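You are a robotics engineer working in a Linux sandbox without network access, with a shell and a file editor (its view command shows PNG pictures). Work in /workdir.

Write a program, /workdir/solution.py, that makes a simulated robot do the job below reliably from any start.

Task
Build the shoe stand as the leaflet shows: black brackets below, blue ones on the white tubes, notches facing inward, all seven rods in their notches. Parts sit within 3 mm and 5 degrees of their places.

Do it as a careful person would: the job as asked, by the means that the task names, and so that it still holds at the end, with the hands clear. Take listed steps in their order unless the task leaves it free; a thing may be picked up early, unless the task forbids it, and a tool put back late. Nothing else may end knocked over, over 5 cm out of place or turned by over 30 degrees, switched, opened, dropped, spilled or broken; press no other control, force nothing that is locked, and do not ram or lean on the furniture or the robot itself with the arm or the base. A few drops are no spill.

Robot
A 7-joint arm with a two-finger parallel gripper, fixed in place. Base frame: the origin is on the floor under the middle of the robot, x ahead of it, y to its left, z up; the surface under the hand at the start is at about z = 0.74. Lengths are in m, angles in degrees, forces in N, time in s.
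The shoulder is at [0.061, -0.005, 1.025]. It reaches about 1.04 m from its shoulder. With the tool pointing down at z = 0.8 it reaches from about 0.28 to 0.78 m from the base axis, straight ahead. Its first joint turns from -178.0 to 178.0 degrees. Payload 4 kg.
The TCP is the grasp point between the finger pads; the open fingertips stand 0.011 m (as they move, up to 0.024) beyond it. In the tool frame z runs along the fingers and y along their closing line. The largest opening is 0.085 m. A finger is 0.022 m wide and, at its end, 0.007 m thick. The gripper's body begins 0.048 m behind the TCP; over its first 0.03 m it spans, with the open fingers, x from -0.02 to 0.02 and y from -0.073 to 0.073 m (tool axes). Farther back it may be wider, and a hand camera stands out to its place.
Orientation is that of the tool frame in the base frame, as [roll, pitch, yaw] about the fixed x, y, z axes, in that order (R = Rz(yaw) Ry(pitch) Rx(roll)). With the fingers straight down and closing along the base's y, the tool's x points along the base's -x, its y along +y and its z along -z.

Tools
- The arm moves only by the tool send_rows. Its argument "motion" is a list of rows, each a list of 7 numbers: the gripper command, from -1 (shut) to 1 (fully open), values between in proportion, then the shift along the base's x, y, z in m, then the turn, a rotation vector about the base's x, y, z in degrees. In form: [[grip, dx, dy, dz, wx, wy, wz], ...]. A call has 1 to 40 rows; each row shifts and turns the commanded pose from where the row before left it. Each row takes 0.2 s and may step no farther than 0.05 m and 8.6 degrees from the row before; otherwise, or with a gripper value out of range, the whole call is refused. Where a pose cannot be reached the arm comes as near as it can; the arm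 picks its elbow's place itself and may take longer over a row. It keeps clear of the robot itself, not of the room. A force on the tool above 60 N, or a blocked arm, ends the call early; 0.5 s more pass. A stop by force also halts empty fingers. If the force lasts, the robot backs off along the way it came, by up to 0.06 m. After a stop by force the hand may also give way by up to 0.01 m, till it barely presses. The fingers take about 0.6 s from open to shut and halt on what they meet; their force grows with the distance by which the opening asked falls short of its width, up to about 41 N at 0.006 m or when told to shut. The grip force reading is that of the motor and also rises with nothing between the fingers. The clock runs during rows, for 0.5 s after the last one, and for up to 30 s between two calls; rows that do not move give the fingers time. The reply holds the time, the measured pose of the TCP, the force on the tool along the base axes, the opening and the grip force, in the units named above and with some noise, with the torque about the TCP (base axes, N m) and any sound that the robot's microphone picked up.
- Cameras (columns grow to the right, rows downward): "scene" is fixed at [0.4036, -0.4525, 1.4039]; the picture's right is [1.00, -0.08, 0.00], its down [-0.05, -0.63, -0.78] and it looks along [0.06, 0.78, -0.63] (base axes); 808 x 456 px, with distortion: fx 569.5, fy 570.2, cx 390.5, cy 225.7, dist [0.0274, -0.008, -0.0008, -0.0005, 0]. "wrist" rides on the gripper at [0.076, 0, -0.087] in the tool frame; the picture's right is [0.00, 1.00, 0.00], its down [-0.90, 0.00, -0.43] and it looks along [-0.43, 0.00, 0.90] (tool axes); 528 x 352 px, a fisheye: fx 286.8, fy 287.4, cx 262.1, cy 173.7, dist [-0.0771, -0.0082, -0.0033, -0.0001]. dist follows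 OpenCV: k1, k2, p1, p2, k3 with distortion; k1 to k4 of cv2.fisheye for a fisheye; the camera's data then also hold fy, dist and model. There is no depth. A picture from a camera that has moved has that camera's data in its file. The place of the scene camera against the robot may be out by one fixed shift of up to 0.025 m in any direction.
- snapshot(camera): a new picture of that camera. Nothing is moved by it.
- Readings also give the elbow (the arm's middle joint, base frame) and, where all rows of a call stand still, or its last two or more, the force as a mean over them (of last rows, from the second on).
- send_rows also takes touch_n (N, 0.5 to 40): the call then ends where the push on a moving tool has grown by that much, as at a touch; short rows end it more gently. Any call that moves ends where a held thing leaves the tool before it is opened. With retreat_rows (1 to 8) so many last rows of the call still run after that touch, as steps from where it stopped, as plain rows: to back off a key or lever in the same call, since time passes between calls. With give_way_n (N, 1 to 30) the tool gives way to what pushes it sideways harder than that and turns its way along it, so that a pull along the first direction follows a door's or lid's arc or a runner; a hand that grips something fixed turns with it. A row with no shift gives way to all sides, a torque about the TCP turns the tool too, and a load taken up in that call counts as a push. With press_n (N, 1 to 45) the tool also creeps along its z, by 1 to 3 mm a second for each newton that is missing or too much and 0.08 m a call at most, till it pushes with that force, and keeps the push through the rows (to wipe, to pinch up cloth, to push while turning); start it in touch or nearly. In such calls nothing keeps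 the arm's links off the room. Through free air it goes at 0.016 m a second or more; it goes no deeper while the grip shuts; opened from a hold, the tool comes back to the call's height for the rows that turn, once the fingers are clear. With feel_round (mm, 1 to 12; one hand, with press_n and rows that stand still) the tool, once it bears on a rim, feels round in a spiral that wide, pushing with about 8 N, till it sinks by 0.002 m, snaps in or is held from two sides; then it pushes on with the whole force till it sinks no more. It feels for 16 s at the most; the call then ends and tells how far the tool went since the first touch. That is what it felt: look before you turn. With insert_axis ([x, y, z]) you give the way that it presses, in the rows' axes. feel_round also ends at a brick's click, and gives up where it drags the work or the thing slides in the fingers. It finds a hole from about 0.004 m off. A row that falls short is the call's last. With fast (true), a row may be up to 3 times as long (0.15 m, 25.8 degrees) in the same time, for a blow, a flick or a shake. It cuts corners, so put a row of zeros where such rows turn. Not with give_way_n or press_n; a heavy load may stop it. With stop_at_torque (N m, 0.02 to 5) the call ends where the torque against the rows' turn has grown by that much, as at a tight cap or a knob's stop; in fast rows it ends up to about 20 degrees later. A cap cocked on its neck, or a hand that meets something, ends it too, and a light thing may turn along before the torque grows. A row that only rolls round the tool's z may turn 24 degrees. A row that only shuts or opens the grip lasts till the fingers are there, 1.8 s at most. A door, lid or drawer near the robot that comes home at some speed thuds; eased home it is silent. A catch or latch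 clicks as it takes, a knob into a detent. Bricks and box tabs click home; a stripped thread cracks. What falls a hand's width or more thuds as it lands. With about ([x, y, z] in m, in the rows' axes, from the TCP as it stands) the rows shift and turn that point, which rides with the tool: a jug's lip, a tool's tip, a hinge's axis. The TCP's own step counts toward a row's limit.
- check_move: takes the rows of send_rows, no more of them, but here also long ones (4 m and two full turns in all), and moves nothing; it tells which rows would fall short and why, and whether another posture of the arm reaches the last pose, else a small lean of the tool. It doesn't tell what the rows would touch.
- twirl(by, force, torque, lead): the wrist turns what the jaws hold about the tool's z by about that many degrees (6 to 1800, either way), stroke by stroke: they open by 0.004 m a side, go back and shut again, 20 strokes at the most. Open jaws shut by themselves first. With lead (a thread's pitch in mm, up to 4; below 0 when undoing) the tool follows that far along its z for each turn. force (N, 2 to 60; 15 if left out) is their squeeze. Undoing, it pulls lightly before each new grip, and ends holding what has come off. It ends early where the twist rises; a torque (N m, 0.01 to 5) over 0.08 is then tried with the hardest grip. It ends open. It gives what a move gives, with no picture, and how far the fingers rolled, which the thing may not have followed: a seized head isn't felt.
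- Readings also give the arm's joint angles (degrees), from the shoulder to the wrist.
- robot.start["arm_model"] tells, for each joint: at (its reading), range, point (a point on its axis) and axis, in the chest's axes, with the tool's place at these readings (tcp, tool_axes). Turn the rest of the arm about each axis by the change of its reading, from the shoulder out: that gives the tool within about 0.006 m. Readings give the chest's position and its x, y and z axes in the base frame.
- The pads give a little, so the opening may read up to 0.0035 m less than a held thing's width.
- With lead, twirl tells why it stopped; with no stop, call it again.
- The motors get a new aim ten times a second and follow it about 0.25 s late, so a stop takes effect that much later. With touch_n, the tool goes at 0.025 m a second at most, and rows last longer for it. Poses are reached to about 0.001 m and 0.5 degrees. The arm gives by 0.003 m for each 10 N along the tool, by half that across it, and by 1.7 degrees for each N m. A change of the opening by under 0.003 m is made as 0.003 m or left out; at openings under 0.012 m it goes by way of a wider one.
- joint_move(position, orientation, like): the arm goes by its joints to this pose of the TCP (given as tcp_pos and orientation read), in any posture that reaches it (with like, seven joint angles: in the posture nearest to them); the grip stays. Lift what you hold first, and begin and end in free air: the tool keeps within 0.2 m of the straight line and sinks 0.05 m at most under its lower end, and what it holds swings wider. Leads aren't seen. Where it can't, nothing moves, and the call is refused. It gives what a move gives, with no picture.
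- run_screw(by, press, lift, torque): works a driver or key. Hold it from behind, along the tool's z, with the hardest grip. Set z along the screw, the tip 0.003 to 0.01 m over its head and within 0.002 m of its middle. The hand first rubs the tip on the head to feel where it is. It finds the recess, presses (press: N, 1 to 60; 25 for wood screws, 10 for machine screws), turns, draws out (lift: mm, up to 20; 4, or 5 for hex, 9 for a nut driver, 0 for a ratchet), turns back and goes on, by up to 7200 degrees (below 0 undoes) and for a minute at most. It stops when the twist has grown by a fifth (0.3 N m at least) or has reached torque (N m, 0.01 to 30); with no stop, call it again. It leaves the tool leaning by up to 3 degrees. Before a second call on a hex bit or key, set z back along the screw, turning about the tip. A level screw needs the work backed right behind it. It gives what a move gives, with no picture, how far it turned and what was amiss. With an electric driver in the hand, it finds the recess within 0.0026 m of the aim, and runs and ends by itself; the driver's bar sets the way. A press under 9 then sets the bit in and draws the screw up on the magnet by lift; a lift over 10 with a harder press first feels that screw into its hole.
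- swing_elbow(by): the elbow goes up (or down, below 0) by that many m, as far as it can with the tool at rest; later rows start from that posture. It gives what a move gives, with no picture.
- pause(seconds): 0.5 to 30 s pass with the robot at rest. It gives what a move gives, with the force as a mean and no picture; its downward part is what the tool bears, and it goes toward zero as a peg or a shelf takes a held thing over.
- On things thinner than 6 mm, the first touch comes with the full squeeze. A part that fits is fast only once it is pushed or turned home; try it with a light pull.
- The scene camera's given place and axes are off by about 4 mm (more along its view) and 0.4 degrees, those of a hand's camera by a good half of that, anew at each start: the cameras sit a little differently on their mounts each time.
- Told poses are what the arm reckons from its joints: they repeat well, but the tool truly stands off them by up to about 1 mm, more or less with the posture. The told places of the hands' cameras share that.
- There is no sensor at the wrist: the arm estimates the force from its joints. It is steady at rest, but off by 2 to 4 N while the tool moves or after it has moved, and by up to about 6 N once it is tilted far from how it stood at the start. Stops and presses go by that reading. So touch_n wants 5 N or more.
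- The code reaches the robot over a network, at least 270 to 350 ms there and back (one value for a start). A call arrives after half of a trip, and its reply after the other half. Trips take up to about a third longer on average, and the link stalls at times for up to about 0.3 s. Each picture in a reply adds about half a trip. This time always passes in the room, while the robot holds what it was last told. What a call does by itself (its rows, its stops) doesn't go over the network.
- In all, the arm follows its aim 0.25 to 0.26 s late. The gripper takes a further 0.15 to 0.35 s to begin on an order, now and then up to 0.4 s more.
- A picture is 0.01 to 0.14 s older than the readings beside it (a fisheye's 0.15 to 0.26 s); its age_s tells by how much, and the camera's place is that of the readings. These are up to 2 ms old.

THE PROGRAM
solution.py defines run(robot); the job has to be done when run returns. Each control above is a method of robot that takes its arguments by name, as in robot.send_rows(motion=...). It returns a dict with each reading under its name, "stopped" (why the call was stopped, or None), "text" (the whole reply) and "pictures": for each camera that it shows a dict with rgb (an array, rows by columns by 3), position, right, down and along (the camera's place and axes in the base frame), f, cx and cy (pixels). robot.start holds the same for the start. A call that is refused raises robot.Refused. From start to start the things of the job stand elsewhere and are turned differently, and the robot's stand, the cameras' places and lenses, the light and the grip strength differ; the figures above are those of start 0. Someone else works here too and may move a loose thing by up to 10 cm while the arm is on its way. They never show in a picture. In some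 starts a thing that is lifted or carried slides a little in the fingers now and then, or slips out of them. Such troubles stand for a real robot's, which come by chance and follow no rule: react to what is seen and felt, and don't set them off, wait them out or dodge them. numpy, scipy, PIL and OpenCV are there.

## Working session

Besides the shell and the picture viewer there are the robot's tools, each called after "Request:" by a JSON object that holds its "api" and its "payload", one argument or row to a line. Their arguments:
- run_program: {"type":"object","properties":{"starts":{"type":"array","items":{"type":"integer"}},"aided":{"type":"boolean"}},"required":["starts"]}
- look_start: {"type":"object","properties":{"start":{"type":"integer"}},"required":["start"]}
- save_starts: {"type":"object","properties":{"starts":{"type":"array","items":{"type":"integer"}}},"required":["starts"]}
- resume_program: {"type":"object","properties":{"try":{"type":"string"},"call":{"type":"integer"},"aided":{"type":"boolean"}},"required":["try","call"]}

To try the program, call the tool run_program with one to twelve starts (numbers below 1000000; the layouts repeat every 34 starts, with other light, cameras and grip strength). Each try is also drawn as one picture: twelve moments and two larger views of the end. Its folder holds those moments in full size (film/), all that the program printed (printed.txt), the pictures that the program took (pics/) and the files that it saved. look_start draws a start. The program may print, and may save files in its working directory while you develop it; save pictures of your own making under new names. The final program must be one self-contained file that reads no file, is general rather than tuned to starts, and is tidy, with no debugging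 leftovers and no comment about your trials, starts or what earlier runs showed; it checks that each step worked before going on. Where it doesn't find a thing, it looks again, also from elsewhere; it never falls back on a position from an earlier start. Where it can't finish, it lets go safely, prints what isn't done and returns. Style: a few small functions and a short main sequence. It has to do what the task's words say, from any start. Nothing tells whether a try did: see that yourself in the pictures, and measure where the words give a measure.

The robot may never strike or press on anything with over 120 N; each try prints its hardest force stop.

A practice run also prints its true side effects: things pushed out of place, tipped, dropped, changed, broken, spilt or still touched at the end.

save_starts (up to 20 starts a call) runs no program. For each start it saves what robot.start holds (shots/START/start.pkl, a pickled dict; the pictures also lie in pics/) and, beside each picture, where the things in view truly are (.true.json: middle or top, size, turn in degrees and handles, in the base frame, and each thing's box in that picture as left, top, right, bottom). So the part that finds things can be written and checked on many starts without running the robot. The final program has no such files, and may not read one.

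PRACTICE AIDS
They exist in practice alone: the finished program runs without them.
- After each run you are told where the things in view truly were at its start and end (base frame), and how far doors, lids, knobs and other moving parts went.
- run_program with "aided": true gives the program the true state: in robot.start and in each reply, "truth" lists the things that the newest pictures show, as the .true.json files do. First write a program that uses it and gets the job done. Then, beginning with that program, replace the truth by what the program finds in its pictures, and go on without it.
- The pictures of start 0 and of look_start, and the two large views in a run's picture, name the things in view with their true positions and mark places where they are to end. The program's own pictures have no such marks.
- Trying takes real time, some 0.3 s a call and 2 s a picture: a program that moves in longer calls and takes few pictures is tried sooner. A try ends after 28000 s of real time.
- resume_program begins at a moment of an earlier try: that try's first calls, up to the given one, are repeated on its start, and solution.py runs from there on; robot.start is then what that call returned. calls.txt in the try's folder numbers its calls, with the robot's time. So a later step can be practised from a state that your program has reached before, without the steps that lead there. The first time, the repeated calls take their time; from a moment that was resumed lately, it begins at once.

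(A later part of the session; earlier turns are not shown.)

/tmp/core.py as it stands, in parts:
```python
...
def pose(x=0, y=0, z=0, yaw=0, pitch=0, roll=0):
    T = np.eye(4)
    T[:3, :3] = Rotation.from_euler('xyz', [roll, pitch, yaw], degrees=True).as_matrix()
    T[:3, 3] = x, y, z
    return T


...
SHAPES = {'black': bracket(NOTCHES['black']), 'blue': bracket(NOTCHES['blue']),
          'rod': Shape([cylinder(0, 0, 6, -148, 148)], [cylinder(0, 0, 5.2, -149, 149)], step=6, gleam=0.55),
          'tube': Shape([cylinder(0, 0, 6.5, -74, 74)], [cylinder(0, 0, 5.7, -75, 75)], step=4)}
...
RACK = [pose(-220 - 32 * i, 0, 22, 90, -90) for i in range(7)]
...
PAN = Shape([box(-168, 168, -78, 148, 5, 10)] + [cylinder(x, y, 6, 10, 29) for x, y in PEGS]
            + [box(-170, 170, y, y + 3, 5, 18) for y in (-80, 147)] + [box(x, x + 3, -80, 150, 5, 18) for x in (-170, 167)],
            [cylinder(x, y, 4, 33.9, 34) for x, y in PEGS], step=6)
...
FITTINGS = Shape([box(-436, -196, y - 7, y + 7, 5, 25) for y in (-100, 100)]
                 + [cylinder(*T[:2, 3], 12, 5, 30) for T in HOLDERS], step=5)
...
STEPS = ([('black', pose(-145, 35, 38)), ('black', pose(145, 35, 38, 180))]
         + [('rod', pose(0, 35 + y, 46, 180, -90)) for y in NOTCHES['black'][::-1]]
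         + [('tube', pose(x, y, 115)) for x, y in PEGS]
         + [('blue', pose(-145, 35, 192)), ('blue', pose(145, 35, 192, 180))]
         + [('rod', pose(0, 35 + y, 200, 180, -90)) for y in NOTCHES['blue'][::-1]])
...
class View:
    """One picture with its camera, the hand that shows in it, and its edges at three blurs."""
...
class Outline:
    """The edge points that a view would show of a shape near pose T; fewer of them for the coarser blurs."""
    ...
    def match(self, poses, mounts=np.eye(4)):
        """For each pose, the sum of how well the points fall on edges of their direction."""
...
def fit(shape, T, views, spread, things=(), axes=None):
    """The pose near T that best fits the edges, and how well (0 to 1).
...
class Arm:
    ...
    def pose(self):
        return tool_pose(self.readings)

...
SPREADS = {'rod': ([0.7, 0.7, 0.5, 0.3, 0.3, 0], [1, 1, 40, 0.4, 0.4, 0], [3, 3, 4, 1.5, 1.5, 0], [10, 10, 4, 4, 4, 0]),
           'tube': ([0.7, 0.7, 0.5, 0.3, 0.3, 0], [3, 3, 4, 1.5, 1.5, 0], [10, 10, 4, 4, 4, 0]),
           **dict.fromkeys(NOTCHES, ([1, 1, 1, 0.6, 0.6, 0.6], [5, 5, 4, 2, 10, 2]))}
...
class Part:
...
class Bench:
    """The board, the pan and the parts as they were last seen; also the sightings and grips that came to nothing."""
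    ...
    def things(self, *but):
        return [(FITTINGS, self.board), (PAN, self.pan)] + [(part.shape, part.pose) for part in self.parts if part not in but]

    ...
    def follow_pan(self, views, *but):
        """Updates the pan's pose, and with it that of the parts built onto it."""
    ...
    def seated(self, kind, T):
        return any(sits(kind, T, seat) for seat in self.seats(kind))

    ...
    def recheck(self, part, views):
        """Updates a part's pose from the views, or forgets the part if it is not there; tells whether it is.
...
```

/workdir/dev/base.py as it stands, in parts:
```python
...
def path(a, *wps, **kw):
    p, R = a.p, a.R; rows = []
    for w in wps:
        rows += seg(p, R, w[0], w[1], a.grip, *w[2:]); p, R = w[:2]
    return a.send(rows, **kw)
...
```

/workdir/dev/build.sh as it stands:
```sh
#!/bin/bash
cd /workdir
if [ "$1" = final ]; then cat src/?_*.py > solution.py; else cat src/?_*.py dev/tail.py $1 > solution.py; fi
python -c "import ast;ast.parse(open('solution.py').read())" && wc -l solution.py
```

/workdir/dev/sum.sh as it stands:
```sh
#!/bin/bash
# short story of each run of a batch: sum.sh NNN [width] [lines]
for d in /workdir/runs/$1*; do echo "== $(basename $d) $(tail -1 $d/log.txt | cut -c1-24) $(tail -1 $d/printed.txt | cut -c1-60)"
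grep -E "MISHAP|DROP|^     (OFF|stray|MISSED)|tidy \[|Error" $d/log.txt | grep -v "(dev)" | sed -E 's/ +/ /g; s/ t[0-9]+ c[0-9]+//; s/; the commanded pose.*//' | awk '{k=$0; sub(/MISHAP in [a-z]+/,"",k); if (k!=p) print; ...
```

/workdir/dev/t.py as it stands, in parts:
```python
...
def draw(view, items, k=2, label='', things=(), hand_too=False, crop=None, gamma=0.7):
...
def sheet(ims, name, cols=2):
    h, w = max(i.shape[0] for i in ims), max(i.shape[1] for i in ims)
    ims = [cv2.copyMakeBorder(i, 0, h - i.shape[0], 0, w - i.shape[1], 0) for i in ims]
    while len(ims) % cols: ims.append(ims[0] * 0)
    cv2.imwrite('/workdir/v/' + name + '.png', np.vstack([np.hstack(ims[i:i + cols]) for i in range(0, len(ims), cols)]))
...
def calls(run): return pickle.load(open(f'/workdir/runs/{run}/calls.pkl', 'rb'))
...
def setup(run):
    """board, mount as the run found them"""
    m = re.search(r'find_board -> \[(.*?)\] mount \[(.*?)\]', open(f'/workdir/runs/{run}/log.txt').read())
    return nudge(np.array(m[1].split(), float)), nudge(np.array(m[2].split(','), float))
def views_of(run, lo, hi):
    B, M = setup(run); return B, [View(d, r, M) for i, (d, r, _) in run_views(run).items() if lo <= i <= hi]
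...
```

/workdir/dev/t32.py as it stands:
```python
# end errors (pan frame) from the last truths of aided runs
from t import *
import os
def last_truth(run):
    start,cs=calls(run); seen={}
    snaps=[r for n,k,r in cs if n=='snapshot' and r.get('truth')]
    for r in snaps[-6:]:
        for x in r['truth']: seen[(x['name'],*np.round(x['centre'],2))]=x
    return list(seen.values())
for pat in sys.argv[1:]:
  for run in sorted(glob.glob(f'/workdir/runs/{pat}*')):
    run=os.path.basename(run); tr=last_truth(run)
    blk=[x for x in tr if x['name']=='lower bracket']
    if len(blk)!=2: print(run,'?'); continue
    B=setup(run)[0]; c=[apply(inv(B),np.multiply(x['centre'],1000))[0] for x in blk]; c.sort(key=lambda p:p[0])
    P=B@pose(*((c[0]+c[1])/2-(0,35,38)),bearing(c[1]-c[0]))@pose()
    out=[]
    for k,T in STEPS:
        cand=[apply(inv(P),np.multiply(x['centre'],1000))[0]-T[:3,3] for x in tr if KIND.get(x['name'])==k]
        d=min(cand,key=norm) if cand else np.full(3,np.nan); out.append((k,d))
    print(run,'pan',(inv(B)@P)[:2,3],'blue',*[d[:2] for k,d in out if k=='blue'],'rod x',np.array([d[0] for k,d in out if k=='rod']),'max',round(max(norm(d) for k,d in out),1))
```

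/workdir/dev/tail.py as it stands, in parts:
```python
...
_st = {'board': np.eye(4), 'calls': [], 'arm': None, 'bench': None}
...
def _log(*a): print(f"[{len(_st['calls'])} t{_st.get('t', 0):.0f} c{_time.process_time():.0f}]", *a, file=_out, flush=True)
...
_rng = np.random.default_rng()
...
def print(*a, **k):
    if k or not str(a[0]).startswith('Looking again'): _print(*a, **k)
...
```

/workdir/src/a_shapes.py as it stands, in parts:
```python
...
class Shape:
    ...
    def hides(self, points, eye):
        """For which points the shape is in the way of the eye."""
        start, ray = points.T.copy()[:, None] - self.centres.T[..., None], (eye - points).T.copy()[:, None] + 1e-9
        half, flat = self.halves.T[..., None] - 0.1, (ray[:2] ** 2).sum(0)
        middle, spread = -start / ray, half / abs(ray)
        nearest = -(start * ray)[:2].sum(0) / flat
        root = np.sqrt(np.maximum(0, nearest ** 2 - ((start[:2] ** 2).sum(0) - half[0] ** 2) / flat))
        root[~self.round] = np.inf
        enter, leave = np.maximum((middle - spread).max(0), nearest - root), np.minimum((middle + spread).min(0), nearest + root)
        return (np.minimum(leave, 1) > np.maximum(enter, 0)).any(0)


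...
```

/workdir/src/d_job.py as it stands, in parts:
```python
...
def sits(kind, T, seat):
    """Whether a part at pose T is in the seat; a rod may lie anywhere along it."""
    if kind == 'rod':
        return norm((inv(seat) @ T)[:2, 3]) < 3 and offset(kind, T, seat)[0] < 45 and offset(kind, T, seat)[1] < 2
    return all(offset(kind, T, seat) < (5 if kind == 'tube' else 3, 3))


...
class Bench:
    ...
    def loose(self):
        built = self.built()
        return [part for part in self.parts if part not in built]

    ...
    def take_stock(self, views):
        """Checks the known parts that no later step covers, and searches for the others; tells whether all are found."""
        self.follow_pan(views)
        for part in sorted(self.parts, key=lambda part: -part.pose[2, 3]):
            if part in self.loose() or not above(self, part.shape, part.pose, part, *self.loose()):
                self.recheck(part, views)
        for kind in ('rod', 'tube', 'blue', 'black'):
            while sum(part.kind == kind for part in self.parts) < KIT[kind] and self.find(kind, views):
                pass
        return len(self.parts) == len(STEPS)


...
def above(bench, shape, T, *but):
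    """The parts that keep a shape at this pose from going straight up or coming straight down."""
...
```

```bash
cd /workdir/dev && sed -n 60,90p t.py; cat > t33.py <<'EOF'
# blue offsets as measured in the last survey
from t import *
import os
for pat in sys.argv[1:]:
  for run in sorted(glob.glob(f'/workdir/runs/{pat}*')):
    run=os.path.basename(run)
    if 'built' not in open(f'/workdir/runs/{run}/printed.txt').read(): continue
    B,M=setup(run); start,cs=calls(run); views=[]; last=None
    for n,k,r in cs[-16:]:
        if n=='snapshot': views.append(View(r['pictures']['wrist'],last or cs[-17][2],M)) if (last or 'tcp_pos' in cs[-17][2]) else None
        else: last=r
    views=views[-6:]
    bench=Bench(B); bench.parts=[Part(k,B@T) for k,T in STEPS]; bench.follow_pan(views); out=[]
    for p in [p for p in bench.parts if p.kind=='blue']:
        seat=p.pose.copy()
        f=[fit(p.shape,p.pose,views,s,bench.things(p)) for s in SPREADS['blue']]
        bench.recheck(p,views)
        out.append(' '.join(f"{(inv(bench.pan)@x.pose-inv(bench.pan)@seat)[:3,3]} q{x.quality:.2f}" for x in f)+f" seated {bench.seated('blue',p.pose)}")
    print(run[-7:],' | '.join(out))
EOF
python t33.py 018 013 016 | sed -E 's/ +/ /g'
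```

```text
def run_views(run, mount=np.eye(4), upto=10**9):
    """{call number: (data, readings, truth)} of the wrist pictures"""
    start, cs = calls(run); last = start; out = {}
    for i, (name, kw, r) in enumerate(cs[:upto]):
        if name == 'snapshot':
            if 'wrist' in r['pictures']: out[i + 1] = (r['pictures']['wrist'], last, r.get('truth'))
        else: last = r
    return out
import re
def setup(run):
    """board, mount as the run found them"""
    m = re.search(r'find_board -> \[(.*?)\] mount \[(.*?)\]', open(f'/workdir/runs/{run}/log.txt').read())
    return nudge(np.array(m[1].split(), float)), nudge(np.array(m[2].split(','), float))
def views_of(run, lo, hi):
    B, M = setup(run); return B, [View(d, r, M) for i, (d, r, _) in run_views(run).items() if lo <= i <= hi]
def loc(B, T, kind):
    L = inv(B) @ T
    if kind in ('rod', 'tube'): return f'{L[:3, 3]} ax{np.array([bearing(L[:, 2]), angle(L[:3, 2], UP)])}'
    return f'{L[:3, 3]} rpy{Rotation.from_matrix(L[:3, :3]).as_euler("xyz", degrees=True)}'
start34 [ 0.5 -0.8 0.4] q0.46 [ 0.6 -0.8 0.5] q0.46 seated True | [-0.4 -0.8 -0. ] q0.45 [-0.4 -0.8 -0. ] q0.44 seated True
start46 [-0.1 -0.4 0.3] q0.43 [ 0. -0.4 0.3] q0.43 seated True | [ 0.1 -0.1 0.1] q0.42 [-0. -0.1 0.1] q0.42 seated True
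start57 [ 0.4 -0.1 0.4] q0.45 [ 0.4 -0.2 0.4] q0.45 seated True | [-0.2 -0.5 1. ] q0.45 [-0.2 -0.5 1. ] q0.45 seated True
start59 [ 0.9 -0.6 0.4] q0.45 [ 0.9 -0.6 0.4] q0.45 seated True | [0.2 0.3 0.4] q0.44 [0.2 0.3 0.4] q0.44 seated True
start60 [-1.8 -0.3 0.3] q0.46 [-1.8 -0.3 0.3] q0.46 seated True | [ 3.5 -0.4 -0.3] q0.44 [ 3.5 -0.5 -0.3] q0.44 seated False
start62 [ 0.1 -0.6 0.4] q0.46 [ 0.1 -0.6 0.4] q0.46 seated True | [ 0.1 -0.4 -0.2] q0.46 [ 0. -0.4 -0.2] q0.46 seated True
start63 [-0.8 -0.1 0.4] q0.44 [-0.8 -0.1 0.4] q0.44 seated True | [ 0. -0.4 0.4] q0.44 [ 0.1 -0.4 0.4] q0.44 seated True
start65 [ 0.1 -0.1 0.6] q0.43 [ 0.2 -0.1 0.6] q0.43 seated True | [-0.1 -0.4 0. ] q0.43 [-0.2 -0.4 0. ] q0.43 seated True
start66 [ 0.2 -1.1 0.4] q0.45 [ 0.2 -1.1 0.4] q0.45 seated True | [ 0.1 -0.6 0.2] q0.43 [ 0.1 -0.6 0.2] q0.43 seated True
start67 [ 0.5 -0.7 0.3] q0.44 [ 0.5 -0.7 0.4] q0.44 seated True | [-0.3 -0.4 -0. ] q0.44 [-0.4 -0.5 0. ] q0.44 seated True
start11 [ 0.5 -0.2 0.1] q0.44 [ 0.6 -0.2 0.2] q0.44 seated True | [ 0.3 -0.7 0.1] q0.42 [ 0.3 -0.7 0.1] q0.43 seated True
start13 [-0.2 -0.4 0.3] q0.47 [-0.1 -0.5 0.3] q0.46 seated True | [ 0.1 -0.1 0. ] q0.45 [ 0.1 -0.1 0.1] q0.45 seated True
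start16 [-0. -0.3 0.2] q0.47 [ 0. -0.4 0.3] q0.47 seated True | [-0.2 -0. 0.4] q0.44 [-0.3 -0. 0.4] q0.44 seated True
_start8 [ 0. -0.5 0.6] q0.44 [ 0. -0.5 0.7] q0.44 seated True | [0.1 0. 0.4] q0.44 [ 0.1 -0. 0.4] q0.44 seated True
_start9 [-0.1 -0.2 0.4] q0.45 [-0.1 -0.2 0.4] q0.45 seated True | [ 0.1 -0.3 0.3] q0.45 [ 0. -0.3 0.3] q0.45 seated True
start15 [-0.2 0.1 -0.3] q0.45 [-0.2 0.1 -0.3] q0.45 seated True | [ 0.8 -0. -0. ] q0.42 [ 0.8 -0. 0. ] q0.42 seated True
start19 [-0.3 -0.4 0.1] q0.44 [-0.2 -0.4 0.3] q0.44 seated True | [ 0.3 -0.4 0.2] q0.42 [ 0.3 -0.4 0.2] q0.42 seated True
start21 [-0.1 -0.3 0.4] q0.45 [-0. -0.3 0.4] q0.45 seated True | [0.2 0.1 0.1] q0.43 [0.2 0. 0.1] q0.43 seated True
start22 [1.2 0.2 0.3] q0.46 [1.3 0.2 0.4] q0.46 seated True | [-0.1 -0.2 0.3] q0.44 [-0.1 -0.3 0.3] q0.44 seated True
start27 [ 0.1 -0.9 0.4] q0.44 [ 0.3 -0.9 0.5] q0.45 seated True | [-0.2 -0. 0.5] q0.44 [-0.3 -0.1 0.6] q0.44 seated True
```

```bash
cd /workdir && python - <<'EOF'
import glob,re,numpy as np
vals={'black':[],'blue':[]}
for f in sorted(glob.glob('runs/01[368]*/log.txt')):
    L=open(f).read().split('\n')
    for i,l in enumerate(L):
        if l.endswith('release '):
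            for m in L[i+1:i+12]:
                g=re.search(r'fit (black|blue) 2 v \[(.*?)\].*moved \[(.*?)\] q ([\d.]+)',m)
                if g:
                    p=np.array(g[2].split(),float); d=np.array(g[3].split(),float)
                    if abs(abs(p[0])-145)<10 and abs(p[1]-35)<10: vals[g[1]].append(round(np.linalg.norm(d[:3]),1))
                    break
                if 'release ->' in m: break
for k,v in vals.items(): print(k,len(v),sorted(v)[-10:])
EOF
```

```text
black 44 [np.float64(0.9), np.float64(0.9), np.float64(0.9), np.float64(0.9), np.float64(0.9), np.float64(0.9), np.float64(0.9), np.float64(1.0), np.float64(1.2), np.float64(1.4)]
blue 44 [np.float64(1.1), np.float64(1.1), np.float64(1.1), np.float64(1.2), np.float64(1.2), np.float64(1.3), np.float64(1.4), np.float64(1.8), np.float64(1.8), np.float64(2.3)]
```

```bash
cd /workdir && python - <<'EOF'
p='src/d_job.py'; s=open(p).read()
s=s.replace("< (5 if kind == 'tube' else 3, 3))","< (5 if kind == 'tube' else 2.7, 3))")
s=s.replace('''        """Checks the known parts that no later step covers, and searches for the others; tells whether all are found."""
''','''        """Checks the known parts and searches for the others; tells whether all are found.

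        A part that a later step covers cannot have moved, but for a blue bracket: the tubes have play enough to lean."""
''')
s=s.replace("            if part in self.loose() or not above(","            if part.kind == 'blue' or part in self.loose() or not above(")
open(p,'w').write(s)
EOF
dev/build.sh
```

```text
1211 solution.py
```

Request:
{"api": "run_program", "payload": {
  "starts": [60],
  "aided": true
}}

```text
start 60: the program ran to its end; ended at 858 s after 462 calls; force stops 0; side effects: none; picture: runs/019_start60/film.png
truly, at the start (base frame, m): lower bracket middle [0.395, -0.153, 0.774], turned -90.0 degrees; lower bracket middle [0.367, -0.223, 0.774], turned 91.0 degrees; shelf rod middle [0.44, 0.295, 0.762], turned 0.0 degrees; shelf rod middle [0.44, 0.327, 0.762], turned 0.0 degrees; shelf rod middle [0.44, 0.359, 0.762], turned 0.0 degrees; upright tube middle [0.565, -0.153, 0.821], turned -90.0 degrees; upright tube middle [0.565, -0.209, 0.821], turned -90.0 degrees; upright tube middle [0.565, -0.265, 0.821], turned -90.0 degrees; upright tube middle [0.565, -0.321, 0.821], turned -90.0 degrees; upper bracket middle [0.395, -0.265, 0.774], turned -90.0 degrees; upper bracket middle [0.35, -0.347, 0.771], turned 84.0 degrees; shelf rod middle [0.44, 0.391, 0.762], turned 0.0 degrees; shelf rod middle [0.44, 0.423, 0.762], turned 0.0 degrees; shelf rod middle [0.44, 0.455, 0.762], turned 0.0 degrees; shelf rod middle [0.44, 0.487, 0.762], turned 0.0 degrees; base pan middle [0.475, 0.075, 0.76], turned -90.0 degrees
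truly, at the end (base frame, m): lower bracket middle [0.475, 0.22, 0.778], turned -90.0 degrees; lower bracket middle [0.476, -0.07, 0.778], turned 90.0 degrees; shelf rod middle [0.528, 0.076, 0.786], turned 90.0 degrees; shelf rod middle [0.476, 0.074, 0.786], turned 90.0 degrees; shelf rod middle [0.424, 0.074, 0.786], turned 90.0 degrees; upright tube middle [0.565, 0.22, 0.855], turned -29.0 degrees; upright tube middle [0.385, 0.219, 0.855], turned -144.0 degrees; upright tube middle [0.386, -0.07, 0.855], turned -59.0 degrees; upright tube middle [0.566, -0.07, 0.855], turned -60.0 degrees; upper bracket middle [0.475, 0.22, 0.932], turned -90.0 degrees; upper bracket middle [0.476, -0.07, 0.932], turned 90.0 degrees; shelf rod middle [0.536, 0.074, 0.94], turned 90.0 degrees; shelf rod middle [0.496, 0.074, 0.94], turned 90.0 degrees; shelf rod middle [0.456, 0.074, 0.94], turned 90.0 degrees; shelf rod middle [0.416, 0.074, 0.94], turned 90.0 degrees
The shoe stand is built.
```

```bash
cd /workdir && dev/sum.sh 019 150 20; grep -E "^\[[^]]*\] (place) " runs/019_start60/log.txt | awk '{print $1,$5,$6,$7,$8,$9}' | tr '\n' ';' | cut -c1-900; cd dev; python t32.py 019; grep -A6 "place rod" ../runs/019_start60/log.txt | grep touch_n | sed -E 's/ +/ /g' | cut -c1-90
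```

```text
== 019_start60 [462 t857 c73] END The shoe stand is built.
[61] MISHAP in pick stopped in row 4: the held thing left the tool
[88] MISHAP in place stopped in row 5: the held thing left the tool
[215] MISHAP in place stopped in row 5: the held thing left the tool
 stray tube [187.4 103.2 46.2] ax[ -6.9 117.4] true [185.9 101.9 46. ] yaw 52 tilt 62
[230] tidy ['tube']
[415] MISHAP in place stopped in row 7: the held thing left the tool
[41 black [-145. 35. 38.] rpy[-0.;[86 black [145. 35. 38.] rpy[;[116 black [145. 35. 38.] rpy[;[136 rod [ 0. 87. 46.];[155 rod [ 0. 35. 46.];[174 rod [ 0. -17. 46.];[194 tube [-145. 125. 115.] ax[29.4;[213 tube [-145. -55. 115.] ax[29.4;[239 tube [228. 125. 81.] ax[29.4;[259 tube [-144.3 -54.5 115. ];[278 tube [145.7 -54.2 115. ];[297 tube [145.6 125.8 115. ];[316 blue [-144.4 35.5 192. ];[336 blue [145.6 35.8 192. ];[356 rod [ 0.6 95.7 200.;[375 rod [ -0.1 55.6 200.;[394 rod [ -0.1 15.6 200.;[413 rod [ 0. -24.4 200.;[439 rod [ 0.7 -24.1 200.;
019_start60 pan [-0.1 -0.8] blue [ 0.2 -0. ] [ 0.2 -0. ] rod x [-0.6  1.2  1.   1.4  1.3  1.1  1. ] max 1.5
[141 t273 c37] rows 18 ['touch_n'] [-2. 87. 57.2] F [-0.9, -1.3, 0.8] w 0.0116 stopped in 
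[160 t306 c38] rows 18 ['touch_n'] [-3.7 34.4 58.6] F [-1.6, 0.3, 1.3] w 0.0119 stopped in
[179 t341 c39] rows 18 ['touch_n'] [ -1.9 -17. 57.5] F [-2.0, -0.5, 0.6] w 0.0116 stopped 
[361 t676 c55] rows 18 ['touch_n'] [ -1.4 97.2 212.4] F [-2.3, -1.7, 1.1] w 0.0119 stopped
[380 t711 c57] rows 18 ['touch_n'] [ -2.8 55. 211. ] F [-1.9, -1.2, 1.1] w 0.0116 stopped 
[399 t746 c58] rows 18 ['touch_n'] [ -2.7 15.6 211.6] F [-1.8, -0.2, 1.9] w 0.0116 stopped
[444 t831 c67] rows 18 ['touch_n'] [ -2.2 -23.9 213.3] F [-1.4, -0.7, 1.5] w 0.0119 stoppe
```

```bash
cd /workdir && cat > dev/exp4.py <<'EOF'
# dev only: the first upper rod is set down off along its length
_place4 = place
def place(arm, bench, part, held, goal):
    if part.kind == 'rod' and goal[2, 3] > 900 and not _st.get('shifted'):
        _st['shifted'] = by = _rng.choice([-1, 1]) * _rng.uniform(3.8, 5)
        _log('DROP shift', by); held = held @ pose(z=by)
    return _place4(arm, bench, part, held, goal)
EOF
dev/build.sh dev/exp4.py
```

```text
1218 solution.py
```

Request:
{"api": "run_program", "payload": {
  "starts": [58,35,36,37],
  "aided": true
}}

```text
start 58: the program ran to its end; ended at 317 s after 159 calls; force stops 0; side effects: none; picture: runs/020_start58/film.png
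truly, at the start (base frame, m): lower bracket middle [0.395, -0.303, 0.774], turned -90.0 degrees; lower bracket middle [0.395, -0.359, 0.774], turned 90.0 degrees; shelf rod middle [0.44, 0.145, 0.762], turned 0.0 degrees; shelf rod middle [0.44, 0.177, 0.762], turned 0.0 degrees; shelf rod middle [0.44, 0.209, 0.762], turned 0.0 degrees; upright tube middle [0.565, -0.303, 0.821], turned -90.0 degrees; upright tube middle [0.565, -0.359, 0.821], turned -90.0 degrees; upright tube middle [0.565, -0.415, 0.821], turned -90.0 degrees; upright tube middle [0.565, -0.471, 0.821], turned -90.0 degrees; upper bracket middle [0.395, -0.415, 0.774], turned -90.0 degrees; upper bracket middle [0.395, -0.471, 0.774], turned 90.0 degrees; shelf rod middle [0.44, 0.241, 0.762], turned 0.0 degrees; shelf rod middle [0.44, 0.273, 0.762], turned 0.0 degrees; shelf rod middle [0.44, 0.305, 0.762], turned 0.0 degrees; shelf rod middle [0.44, 0.337, 0.762], turned 0.0 degrees; shoe stand kit board middle [0.44, -0.075, 0.755], turned -90.0 degrees
truly, at the end (base frame, m): lower bracket middle [0.395, -0.303, 0.774], turned -90.0 degrees; lower bracket middle [0.395, -0.359, 0.774], turned 90.0 degrees; shelf rod middle [0.44, 0.145, 0.762], turned 0.0 degrees; shelf rod middle [0.44, 0.177, 0.762], turned 0.0 degrees; shelf rod middle [0.44, 0.209, 0.762], turned 0.0 degrees; upright tube middle [0.565, -0.303, 0.821], turned -90.0 degrees; upright tube middle [0.565, -0.359, 0.821], turned -90.0 degrees; upright tube middle [0.565, -0.415, 0.821], turned -90.0 degrees; upright tube middle [0.565, -0.471, 0.821], turned -90.0 degrees; upper bracket middle [0.395, -0.415, 0.774], turned -90.0 degrees; upper bracket middle [0.395, -0.471, 0.774], turned 90.0 degrees; shelf rod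 middle [0.44, 0.241, 0.762], turned 0.0 degrees; shelf rod middle [0.44, 0.273, 0.762], turned 0.0 degrees; shelf rod middle [0.44, 0.305, 0.762], turned 0.0 degrees; shelf rod middle [0.44, 0.337, 0.762], turned 0.0 degrees; shoe stand kit board middle [0.44, -0.075, 0.755], turned -90.0 degrees
Not done: black, black, rod, rod, rod, tube, tube, tube, tube, blue, blue, rod, rod, rod, rod

start 35: the program ran to its end; ended at 686 s after 384 calls; force stops 0; side effects: none; picture: runs/020_start35/film.png
truly, at the start (base frame, m): lower bracket middle [0.395, -0.203, 0.774], turned -90.0 degrees; lower bracket middle [0.395, -0.259, 0.774], turned 90.0 degrees; shelf rod middle [0.44, 0.245, 0.762], turned 0.0 degrees; shelf rod middle [0.44, 0.277, 0.762], turned 0.0 degrees; shelf rod middle [0.44, 0.309, 0.762], turned 0.0 degrees; upright tube middle [0.565, -0.203, 0.821], turned -90.0 degrees; upright tube middle [0.565, -0.259, 0.821], turned -90.0 degrees; upright tube middle [0.565, -0.315, 0.821], turned -90.0 degrees; upright tube middle [0.565, -0.371, 0.821], turned -90.0 degrees; upper bracket middle [0.395, -0.315, 0.774], turned -90.0 degrees; upper bracket middle [0.376, -0.418, 0.774], turned 82.0 degrees; shelf rod middle [0.44, 0.341, 0.762], turned 0.0 degrees; shelf rod middle [0.44, 0.373, 0.762], turned 0.0 degrees; shelf rod middle [0.44, 0.405, 0.762], turned 0.0 degrees; shelf rod middle [0.44, 0.437, 0.762], turned 0.0 degrees; base pan middle [0.475, 0.025, 0.76], turned -90.0 degrees
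truly, at the end (base frame, m): lower bracket middle [0.475, 0.17, 0.778], turned -90.0 degrees; lower bracket middle [0.475, -0.12, 0.778], turned 90.0 degrees; shelf rod middle [0.526, 0.026, 0.786], turned 90.0 degrees; shelf rod middle [0.474, 0.026, 0.786], turned 90.0 degrees; shelf rod middle [0.422, 0.026, 0.786], turned 90.0 degrees; upright tube middle [0.565, 0.17, 0.855], turned -30.0 degrees; upright tube middle [0.385, 0.17, 0.855], turned -30.0 degrees; upright tube middle [0.384, -0.12, 0.855], turned -90.0 degrees; upright tube middle [0.564, -0.12, 0.855], turned -49.0 degrees; upper bracket middle [0.475, 0.171, 0.932], turned -90.0 degrees; upper bracket middle [0.475, -0.12, 0.932], turned 90.0 degrees; shelf rod middle [0.534, 0.023, 0.94], turned 90.0 degrees; shelf rod middle [0.494, 0.026, 0.94], turned 90.0 degrees; shelf rod middle [0.454, 0.025, 0.94], turned 90.0 degrees; shelf rod middle [0.415, 0.027, 0.94], turned 90.0 degrees
The shoe stand is built.

start 36: the program ran to its end; ended at 650 s after 370 calls; force stops 0; side effects: none; picture: runs/020_start36/film.png
truly, at the start (base frame, m): lower bracket middle [0.494, 0.206, 0.774], turned -45.0 degrees; lower bracket middle [0.533, 0.167, 0.774], turned 135.0 degrees; shelf rod middle [0.209, 0.555, 0.762], turned 45.0 degrees; shelf rod middle [0.186, 0.578, 0.762], turned 45.0 degrees; shelf rod middle [0.163, 0.6, 0.762], turned 45.0 degrees; upright tube middle [0.614, 0.327, 0.821], turned -45.0 degrees; upright tube middle [0.653, 0.287, 0.821], turned -45.0 degrees; upright tube middle [0.693, 0.247, 0.821], turned -45.0 degrees; upright tube middle [0.733, 0.208, 0.821], turned -45.0 degrees; upper bracket middle [0.573, 0.127, 0.774], turned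 -45.0 degrees; upper bracket middle [0.637, 0.09, 0.774], turned -55.0 degrees; shelf rod middle [0.141, 0.623, 0.762], turned 45.0 degrees; shelf rod middle [0.118, 0.646, 0.762], turned 45.0 degrees; shelf rod middle [0.095, 0.668, 0.762], turned 45.0 degrees; shelf rod middle [0.073, 0.691, 0.762], turned 45.0 degrees; shoe stand kit board middle [0.364, 0.4, 0.755], turned -45.0 degrees
truly, at the end (base frame, m): lower bracket middle [0.286, 0.527, 0.778], turned -45.0 degrees; lower bracket middle [0.491, 0.322, 0.778], turned 135.0 degrees; shelf rod middle [0.425, 0.461, 0.786], turned 135.0 degrees; shelf rod middle [0.388, 0.425, 0.786], turned 135.0 degrees; shelf rod middle [0.351, 0.388, 0.786], turned 135.0 degrees; upright tube middle [0.35, 0.59, 0.855], turned -15.0 degrees; upright tube middle [0.223, 0.463, 0.855], turned -15.0 degrees; upright tube middle [0.427, 0.258, 0.855], turned -45.0 degrees; upright tube middle [0.555, 0.385, 0.855], turned -46.0 degrees; upper bracket middle [0.286, 0.527, 0.932], turned -45.0 degrees; upper bracket middle [0.491, 0.322, 0.932], turned 135.0 degrees; shelf rod middle [0.432, 0.466, 0.94], turned 135.0 degrees; shelf rod middle [0.403, 0.438, 0.94], turned 135.0 degrees; shelf rod middle [0.374, 0.411, 0.94], turned 135.0 degrees; shelf rod middle [0.346, 0.382, 0.94], turned 135.0 degrees
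The shoe stand is built.

start 37: the program ran to its end; ended at 1032 s after 541 calls; force stops 0; side effects: none; picture: runs/020_start37/film.png
truly, at the start (base frame, m): lower bracket middle [0.564, 0.136, 0.774], turned -45.0 degrees; lower bracket middle [0.604, 0.096, 0.774], turned 135.0 degrees; shelf rod middle [0.279, 0.484, 0.762], turned 45.0 degrees; shelf rod middle [0.257, 0.507, 0.762], turned 45.0 degrees; shelf rod middle [0.234, 0.53, 0.762], turned 45.0 degrees; upright tube middle [0.684, 0.256, 0.821], turned -45.0 degrees; upright tube middle [0.724, 0.216, 0.821], turned -45.0 degrees; upright tube middle [0.764, 0.177, 0.821], turned -45.0 degrees; upright tube middle [0.803, 0.137, 0.821], turned -45.0 degrees; upper bracket middle [0.643, 0.057, 0.774], turned -45.0 degrees; upper bracket middle [0.791, 0.075, 0.774], turned -43.0 degrees; shelf rod middle [0.211, 0.552, 0.762], turned 45.0 degrees; shelf rod middle [0.189, 0.575, 0.762], turned 45.0 degrees; shelf rod middle [0.166, 0.598, 0.762], turned 45.0 degrees; shelf rod middle [0.144, 0.62, 0.762], turned 45.0 degrees; shoe stand kit board middle [0.435, 0.329, 0.755], turned -45.0 degrees
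truly, at the end (base frame, m): lower bracket middle [0.358, 0.456, 0.778], turned -45.0 degrees; lower bracket middle [0.562, 0.251, 0.778], turned 135.0 degrees; shelf rod middle [0.497, 0.39, 0.786], turned -45.0 degrees; shelf rod middle [0.46, 0.353, 0.786], turned -45.0 degrees; shelf rod middle [0.423, 0.317, 0.786], turned -45.0 degrees; upright tube middle [0.421, 0.52, 0.855], turned -18.0 degrees; upright tube middle [0.294, 0.392, 0.855], turned -17.0 degrees; upright tube middle [0.499, 0.187, 0.855], turned -14.0 degrees; upright tube middle [0.626, 0.315, 0.855], turned -15.0 degrees; upper bracket middle [0.358, 0.456, 0.932], turned -45.0 degrees; upper bracket middle [0.562, 0.251, 0.932], turned 135.0 degrees; shelf rod middle [0.503, 0.396, 0.94], turned -45.0 degrees; shelf rod middle [0.474, 0.368, 0.94], turned -45.0 degrees; shelf rod middle [0.446, 0.339, 0.94], turned -45.0 degrees; shelf rod middle [0.417, 0.312, 0.94], turned -45.0 degrees
The shoe stand is built.
```

```bash
cd /workdir && dev/sum.sh 020 150 7; head -12 runs/020_start58/log.txt | sed -E 's/ +/ /g' | cut -c1-170; cd dev; python t32.py 020_start3
```

```text
== 020_start35 [384 t686 c59] END The shoe stand is built.
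[193] MISHAP in place stopped in row 4: the held thing left the tool
[276] MISHAP in pick stopped in row 4: the held thing left the tool
[302] DROP shift -3.8098152677025965
== 020_start36 [370 t650 c48] END The shoe stand is built.
[251] DROP shift 4.161755027157302
[261] tidy ['rod']
== 020_start37 [541 t1031 c79] END The shoe stand is built.
[253] DROP shift 4.3577934469590485
[263] tidy ['rod']
[273] MISHAP in place stopped in row 16: the held thing left the tool
 OFF rod [-252. -11. 22.] ax[-90. 90.] true [-251.4 17.8 22. ] yaw 90 tilt 143
 MISSED rod true [-251.4 17.8 22. ] yaw 90 tilt 143
[303] MISHAP in place the rod would not go in
 OFF rod [-252. -11.3 22. ] ax[-90. 90.] true [-250.7 18.5 22. ] yaw 90 tilt 135
== 020_start58 [159 t316 c54] END Not done: black, black, rod, rod, rod, tube, tube, tube, tub
[28] MISHAP in survey the base pan is not to be seen
[42] MISHAP in survey the base pan is not to be seen
[56] MISHAP in survey the base pan is not to be seen
[70] MISHAP in survey the base pan is not to be seen
 OFF rod [-380. -10.8 22. ] ax[-90. 90.] true [-380.2 -0.1 23.3] yaw 90 tilt 0
 OFF rod [-412. -11.6 22. ] ax[-90. 90.] true [-412.2 -0.1 23.3] yaw 90 tilt 0
 OFF tube [-82.5 173. 2. ] ax[-0.1 90.3] true [227.8 124.9 82.4] yaw 0 tilt 0
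[0 t0 c0] find_board 
[1 t0 c1] fit board 1 v [433.7 -71.9 753.9] rpy[ 0.1 0.3 -89.7] moved [-12.1 -6.3 13.9 0.1 0.3 0.3] q 0.39 s 234 
[3 t7 c1] fit board 1 v [441.2 -75.2 733.9] rpy[ 0. -0. -90.1] moved [-0.8 1.2 -6.1 0. -0. -0.1] q 0.43 s 175 
[11 t27 c2] swing_elbow [-39.8, 27.9, -22.0, 94.5, -11.3, 67.2, 114.1]
[14 t31 c2] find_board -> [440.1 -75.2 738.7 0. 0. -90. ] mount [-0.63, -0.16, -6.28, -0.21, 0.08, -0.12]
[14 t31 c2] survey 
[28 t50 c2] fit pan 6 v [ 0. -0. 0.] rpy[ 0. -0. 0.] moved [ 0. -0. 0. 0. -0. 0.] q 0.00 s 0 
[28 t50 c3] fit pan 6 v [ 0. -0. 0.] rpy[ 0. -0. 0.] moved [ 0. -0. 0. 0. -0. 0.] q 0.00 s 0 
[28 t50 c3] fit pan 6 v [-0. -0. -0.] rpy[ 0. -0. 0.] moved [-0. -0. -0. 0. -0. 0.] q 0.00 s 0 
[28 t50 c3] MISHAP in survey the base pan is not to be seen
[29 t53 c3] survey 
[42 t75 c3] fit pan 6 v [ 0. -0. 0.] rpy[ 0. -0. 0.] moved [ 0. -0. 0. 0. -0. 0.] q 0.00 s 0 
020_start35 pan [0.4 1.8] blue [-1.  0.] [0. 0.] rod x [-1. -1. -1.  2. -1. -0. -2.] max 2.2
020_start36 pan [-0.3  0.1] blue [0. 0.] [-0.  0.] rod x [ 0.  -0.7 -0.7  1.4  0.7 -0.7  0. ] max 1.4
020_start37 pan [ 0.  -0.1] blue [ 0.3 -0. ] [-0.5 -0. ] rod x [ 0.1  0.3 -0.3  0.1 -0.5  0.3 -1. ] max 1.0
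```

```bash
cd /workdir && python - <<'EOF'
p='src/a_shapes.py'; s=open(p).read()
s=s.replace("        return (np.minimum(leave, 1) > np.maximum(enter, 0)).any(0)","        return ((np.maximum(enter, 0) < leave) & (leave < 1)).any(0)")
open(p,'w').write(s)
EOF
grep -h "find_board ->" runs/01[3-9]*/log.txt runs/020*/log.txt | sed -E 's/.*-> \[ *([^ ]+) +([^ ]+) +([^ ]+) .*mount/\3/' | awk '{printf "%s %s | ", $1, $4}' ; echo
awk '/MISHAP in place stopped/{f=1} f' runs/020_start37/log.txt | grep -E "fit rod [0-9]+ v \[-25[0-4]|pick|place|MISHAP" | sed -E 's/ +/ /g; s/ t[0-9]+ c[0-9]+//; s/ax\[[^]]*\] moved \[[^]]*\]//' | cut -c1-90 | head -50
```

```text
739.5 -2.33, | 740.1 0.09, | 739.3 -2.46, | 740.3 0.56, | 739.2 -3.37, | 740.7 2.49, | 740.1 1.63, | 738.8 -4.04, | 739.2 -2.63, | 740.3 0.62, | 740.5 1.18, | 740.5 1.44, | 740.9 0.96, | 739.1 -3.91, | 740.4 2.06, | 740.3 0.58, | 740.7 1.07, | 740.2 1.55, | 740. 1.64, | 739.8 -0.07, | 740.1 0.31, | 740.3 0.86, | 739.6 -1.83, | 740.3 0.51, | 740.5 2.14, | 740.4 0.72, | 740. 0.69, | 739.4 -2.43, | 740.2 0.46, | 740.1 0.74, | 740.4 0.57, | 740.4 1.11, | 740. -0.36, | 738.7 -6.28, | 
[273] MISHAP in place stopped in row 16: the held thing left the tool; the commanded pose 
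[273] MISHAP in tidy stopped in row 16: the held thing left the tool; the commanded pose i
[288] fit rod 6 v [-250.8 -10.8 22.6]  q 0.48 s 263 
[288] fit rod 6 v [-250.7 -11. 22.7]  q 0.49 s 267 
[288] fit rod 6 v [-250.6 -10.8 22.9]  q 0.49 s 264 
[288] fit rod 6 v [-250.5 -10.8 23. ]  q 0.48 s 264 
[288] fit rod 6 v [-250.5 -10.8 23. ]  q 0.48 s 264 
[293] fit rod 2 v [-251.1 -10.8 22.2]  q 0.48 s 104 
[293] fit rod 2 v [-251. -2.6 22.7]  q 0.49 s 108 
[293] fit rod 2 v [-251.1 -9. 23. ]  q 0.50 s 107 
[293] fit rod 2 v [-251.1 -8.3 23.4]  q 0.49 s 105 
[293] pick rod [-252. -10.8 22. ] ax[-90. 90.] cost 0.0 tool [-252. -8.7 34.3] rpy[-180. -
[297] place rod [ 0. 95. 200.] ax[180. 90.] w 12.1 tool [ 1.9 95. 211.7] rpy[180. -20. 0.]
[303] MISHAP in place the rod would not go in
[303] place rod [-252. -10.8 22. ] ax[-90. 90.] w 11.7 tool [-252. -8.9 33.7] rpy[-180. -2
[313] fit rod 2 v [-251. -10.8 22.4]  q 0.48 s 103 
[313] fit rod 2 v [-250.9 -3.4 22.7]  q 0.49 s 107 
[313] fit rod 2 v [-251. -9.3 23.4]  q 0.49 s 105 
[313] fit rod 2 v [-251. -9.7 23.8]  q 0.49 s 105 
[328] fit rod 6 v [-250.9 -11.3 22.5]  q 0.48 s 268 
[328] fit rod 6 v [-250.7 -11.7 22.7]  q 0.49 s 269 
[328] fit rod 6 v [-250.5 -11.6 23. ]  q 0.49 s 269 
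[328] fit rod 6 v [-250.5 -11.6 23. ]  q 0.49 s 269 
[333] fit rod 2 v [-251.1 -11.1 22.4]  q 0.48 s 102 
[333] fit rod 2 v [-251. -4.1 22.4]  q 0.49 s 106 
[333] fit rod 2 v [-251.1 -10. 23. ]  q 0.49 s 105 
[333] fit rod 2 v [-251.1 -10.1 23.1]  q 0.49 s 105 
[333] pick rod [-252. -11.1 22. ] ax[-90. 90.] cost 0.0 tool [-252. -9. 34.3] rpy[-180. -2
[337] place rod [ 0. 95. 200.] ax[-0. 90.] w 11.7 tool [ -2.7 95. 211.3] rpy[-180. -20.1 1
[343] MISHAP in place the rod would not go in
[343] place rod [-252. -11.1 22. ] ax[-90. 90.] w 11.7 tool [-252. -8.5 33.3] rpy[-180. -2
[353] fit rod 2 v [-251.7 -11.1 22.1]  q 0.49 s 106 
[353] fit rod 2 v [-251.7 -6. 22.1]  q 0.49 s 108 
[353] fit rod 2 v [-251.6 -10.1 22.2]  q 0.50 s 106 
[353] fit rod 2 v [-251.8 -7.5 24.3]  q 0.49 s 106 
[368] fit rod 6 v [-251.4 -11.3 22.4]  q 0.48 s 269 
[368] fit rod 6 v [-251.3 -11.3 22.6]  q 0.48 s 268 
[368] fit rod 6 v [-251.1 -11.3 22.8]  q 0.48 s 268 
[368] fit rod 6 v [-251.1 -11.2 22.9]  q 0.48 s 268 
[373] fit rod 2 v [-251.5 -11.2 22. ]  q 0.49 s 105 
[373] fit rod 2 v [-251.5 -10.1 21.9]  q 0.49 s 106 
[373] fit rod 2 v [-251.5 -10. 21.8]  q 0.49 s 104 
[373] fit rod 2 v [-251.5 -12.5 21.5]  q 0.49 s 101 
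[373] pick rod [-252. -11.2 22. ] ax[-90. 90.] cost 0.0 tool [-252. -9.1 34.3] rpy[-180. -
[377] place rod [ 0. 95. 200.] ax[180. 90.] w 11.7 tool [ 2.4 90.7 211.8] rpy[-158.8 -18.9
[383] MISHAP in place the rod would not go in
[383] place rod [-252. -11.2 22. ] ax[-90. 90.] w 12.1 tool [-252. -8.8 34.5] rpy[-180. -2
[392] fit rod 2 v [-251.3 -11. 22.5]  q 0.48 s 103 
[392] fit rod 2 v [-251.2 -4. 22.5]  q 0.49 s 106 
[392] fit rod 2 v [-251.3 -10.1 22.7]  q 0.48 s 104 
```

```bash
cd /workdir/dev && cat > t34.py <<'EOF'
from t import *
B,views=views_of('020_start37',275,294)
things=[(FITTINGS,B),(PAN,B)]+[(SHAPES['rod'],B@T) for T in RACK[4:]]
print(len(views))
for y in range(-30,45,6):
    T=B@pose(-251.2,y,22.5,90,-90)
    print(y,[ (round(float(o.match(T[None])[0]-0.12*o.count)),o.count) for o in [Outline(v,2,SHAPES['rod'],T,things) for v in views]])
ims=[]
for v in (views[0],views[1],views[-2],views[-1]):
    ims.append(draw(v,[(SHAPES['rod'],B@pose(-251.2,-11,22.5,90,-90))],k=1.4,things=things))
sheet(ims,'a')
EOF
python t34.py
```

```text
8
-30 [(48, 233), (54, 232), (-7, 182), (65, 231), (38, 75), (0, 0), (32, 121), (51, 166)]
-24 [(50, 233), (59, 231), (-9, 186), (70, 231), (38, 74), (0, 0), (35, 125), (52, 170)]
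-18 [(56, 234), (69, 211), (-10, 190), (71, 231), (38, 74), (0, 0), (36, 129), (62, 154)]
-12 [(54, 234), (80, 204), (-11, 193), (87, 231), (38, 74), (0, 0), (38, 133), (62, 152)]
-6 [(64, 233), (69, 200), (-7, 197), (76, 231), (38, 74), (0, 0), (41, 137), (63, 153)]
0 [(60, 233), (69, 196), (-14, 201), (74, 231), (38, 74), (0, 0), (42, 141), (63, 154)]
6 [(62, 234), (70, 192), (-9, 205), (76, 231), (38, 74), (0, 0), (44, 145), (63, 154)]
12 [(66, 234), (74, 188), (-3, 211), (81, 231), (38, 74), (0, 0), (45, 149), (63, 154)]
18 [(77, 234), (77, 184), (-6, 223), (84, 224), (38, 74), (0, 0), (55, 153), (63, 154)]
24 [(61, 233), (61, 180), (-12, 236), (75, 218), (38, 74), (0, 0), (52, 141), (63, 154)]
30 [(59, 233), (58, 177), (-11, 236), (74, 212), (38, 74), (0, 0), (53, 135), (63, 154)]
36 [(58, 233), (55, 173), (-8, 236), (71, 206), (38, 73), (0, 0), (53, 135), (63, 160)]
42 [(55, 227), (57, 166), (-6, 230), (81, 193), (38, 73), (0, 0), (53, 135), (56, 166)]
```

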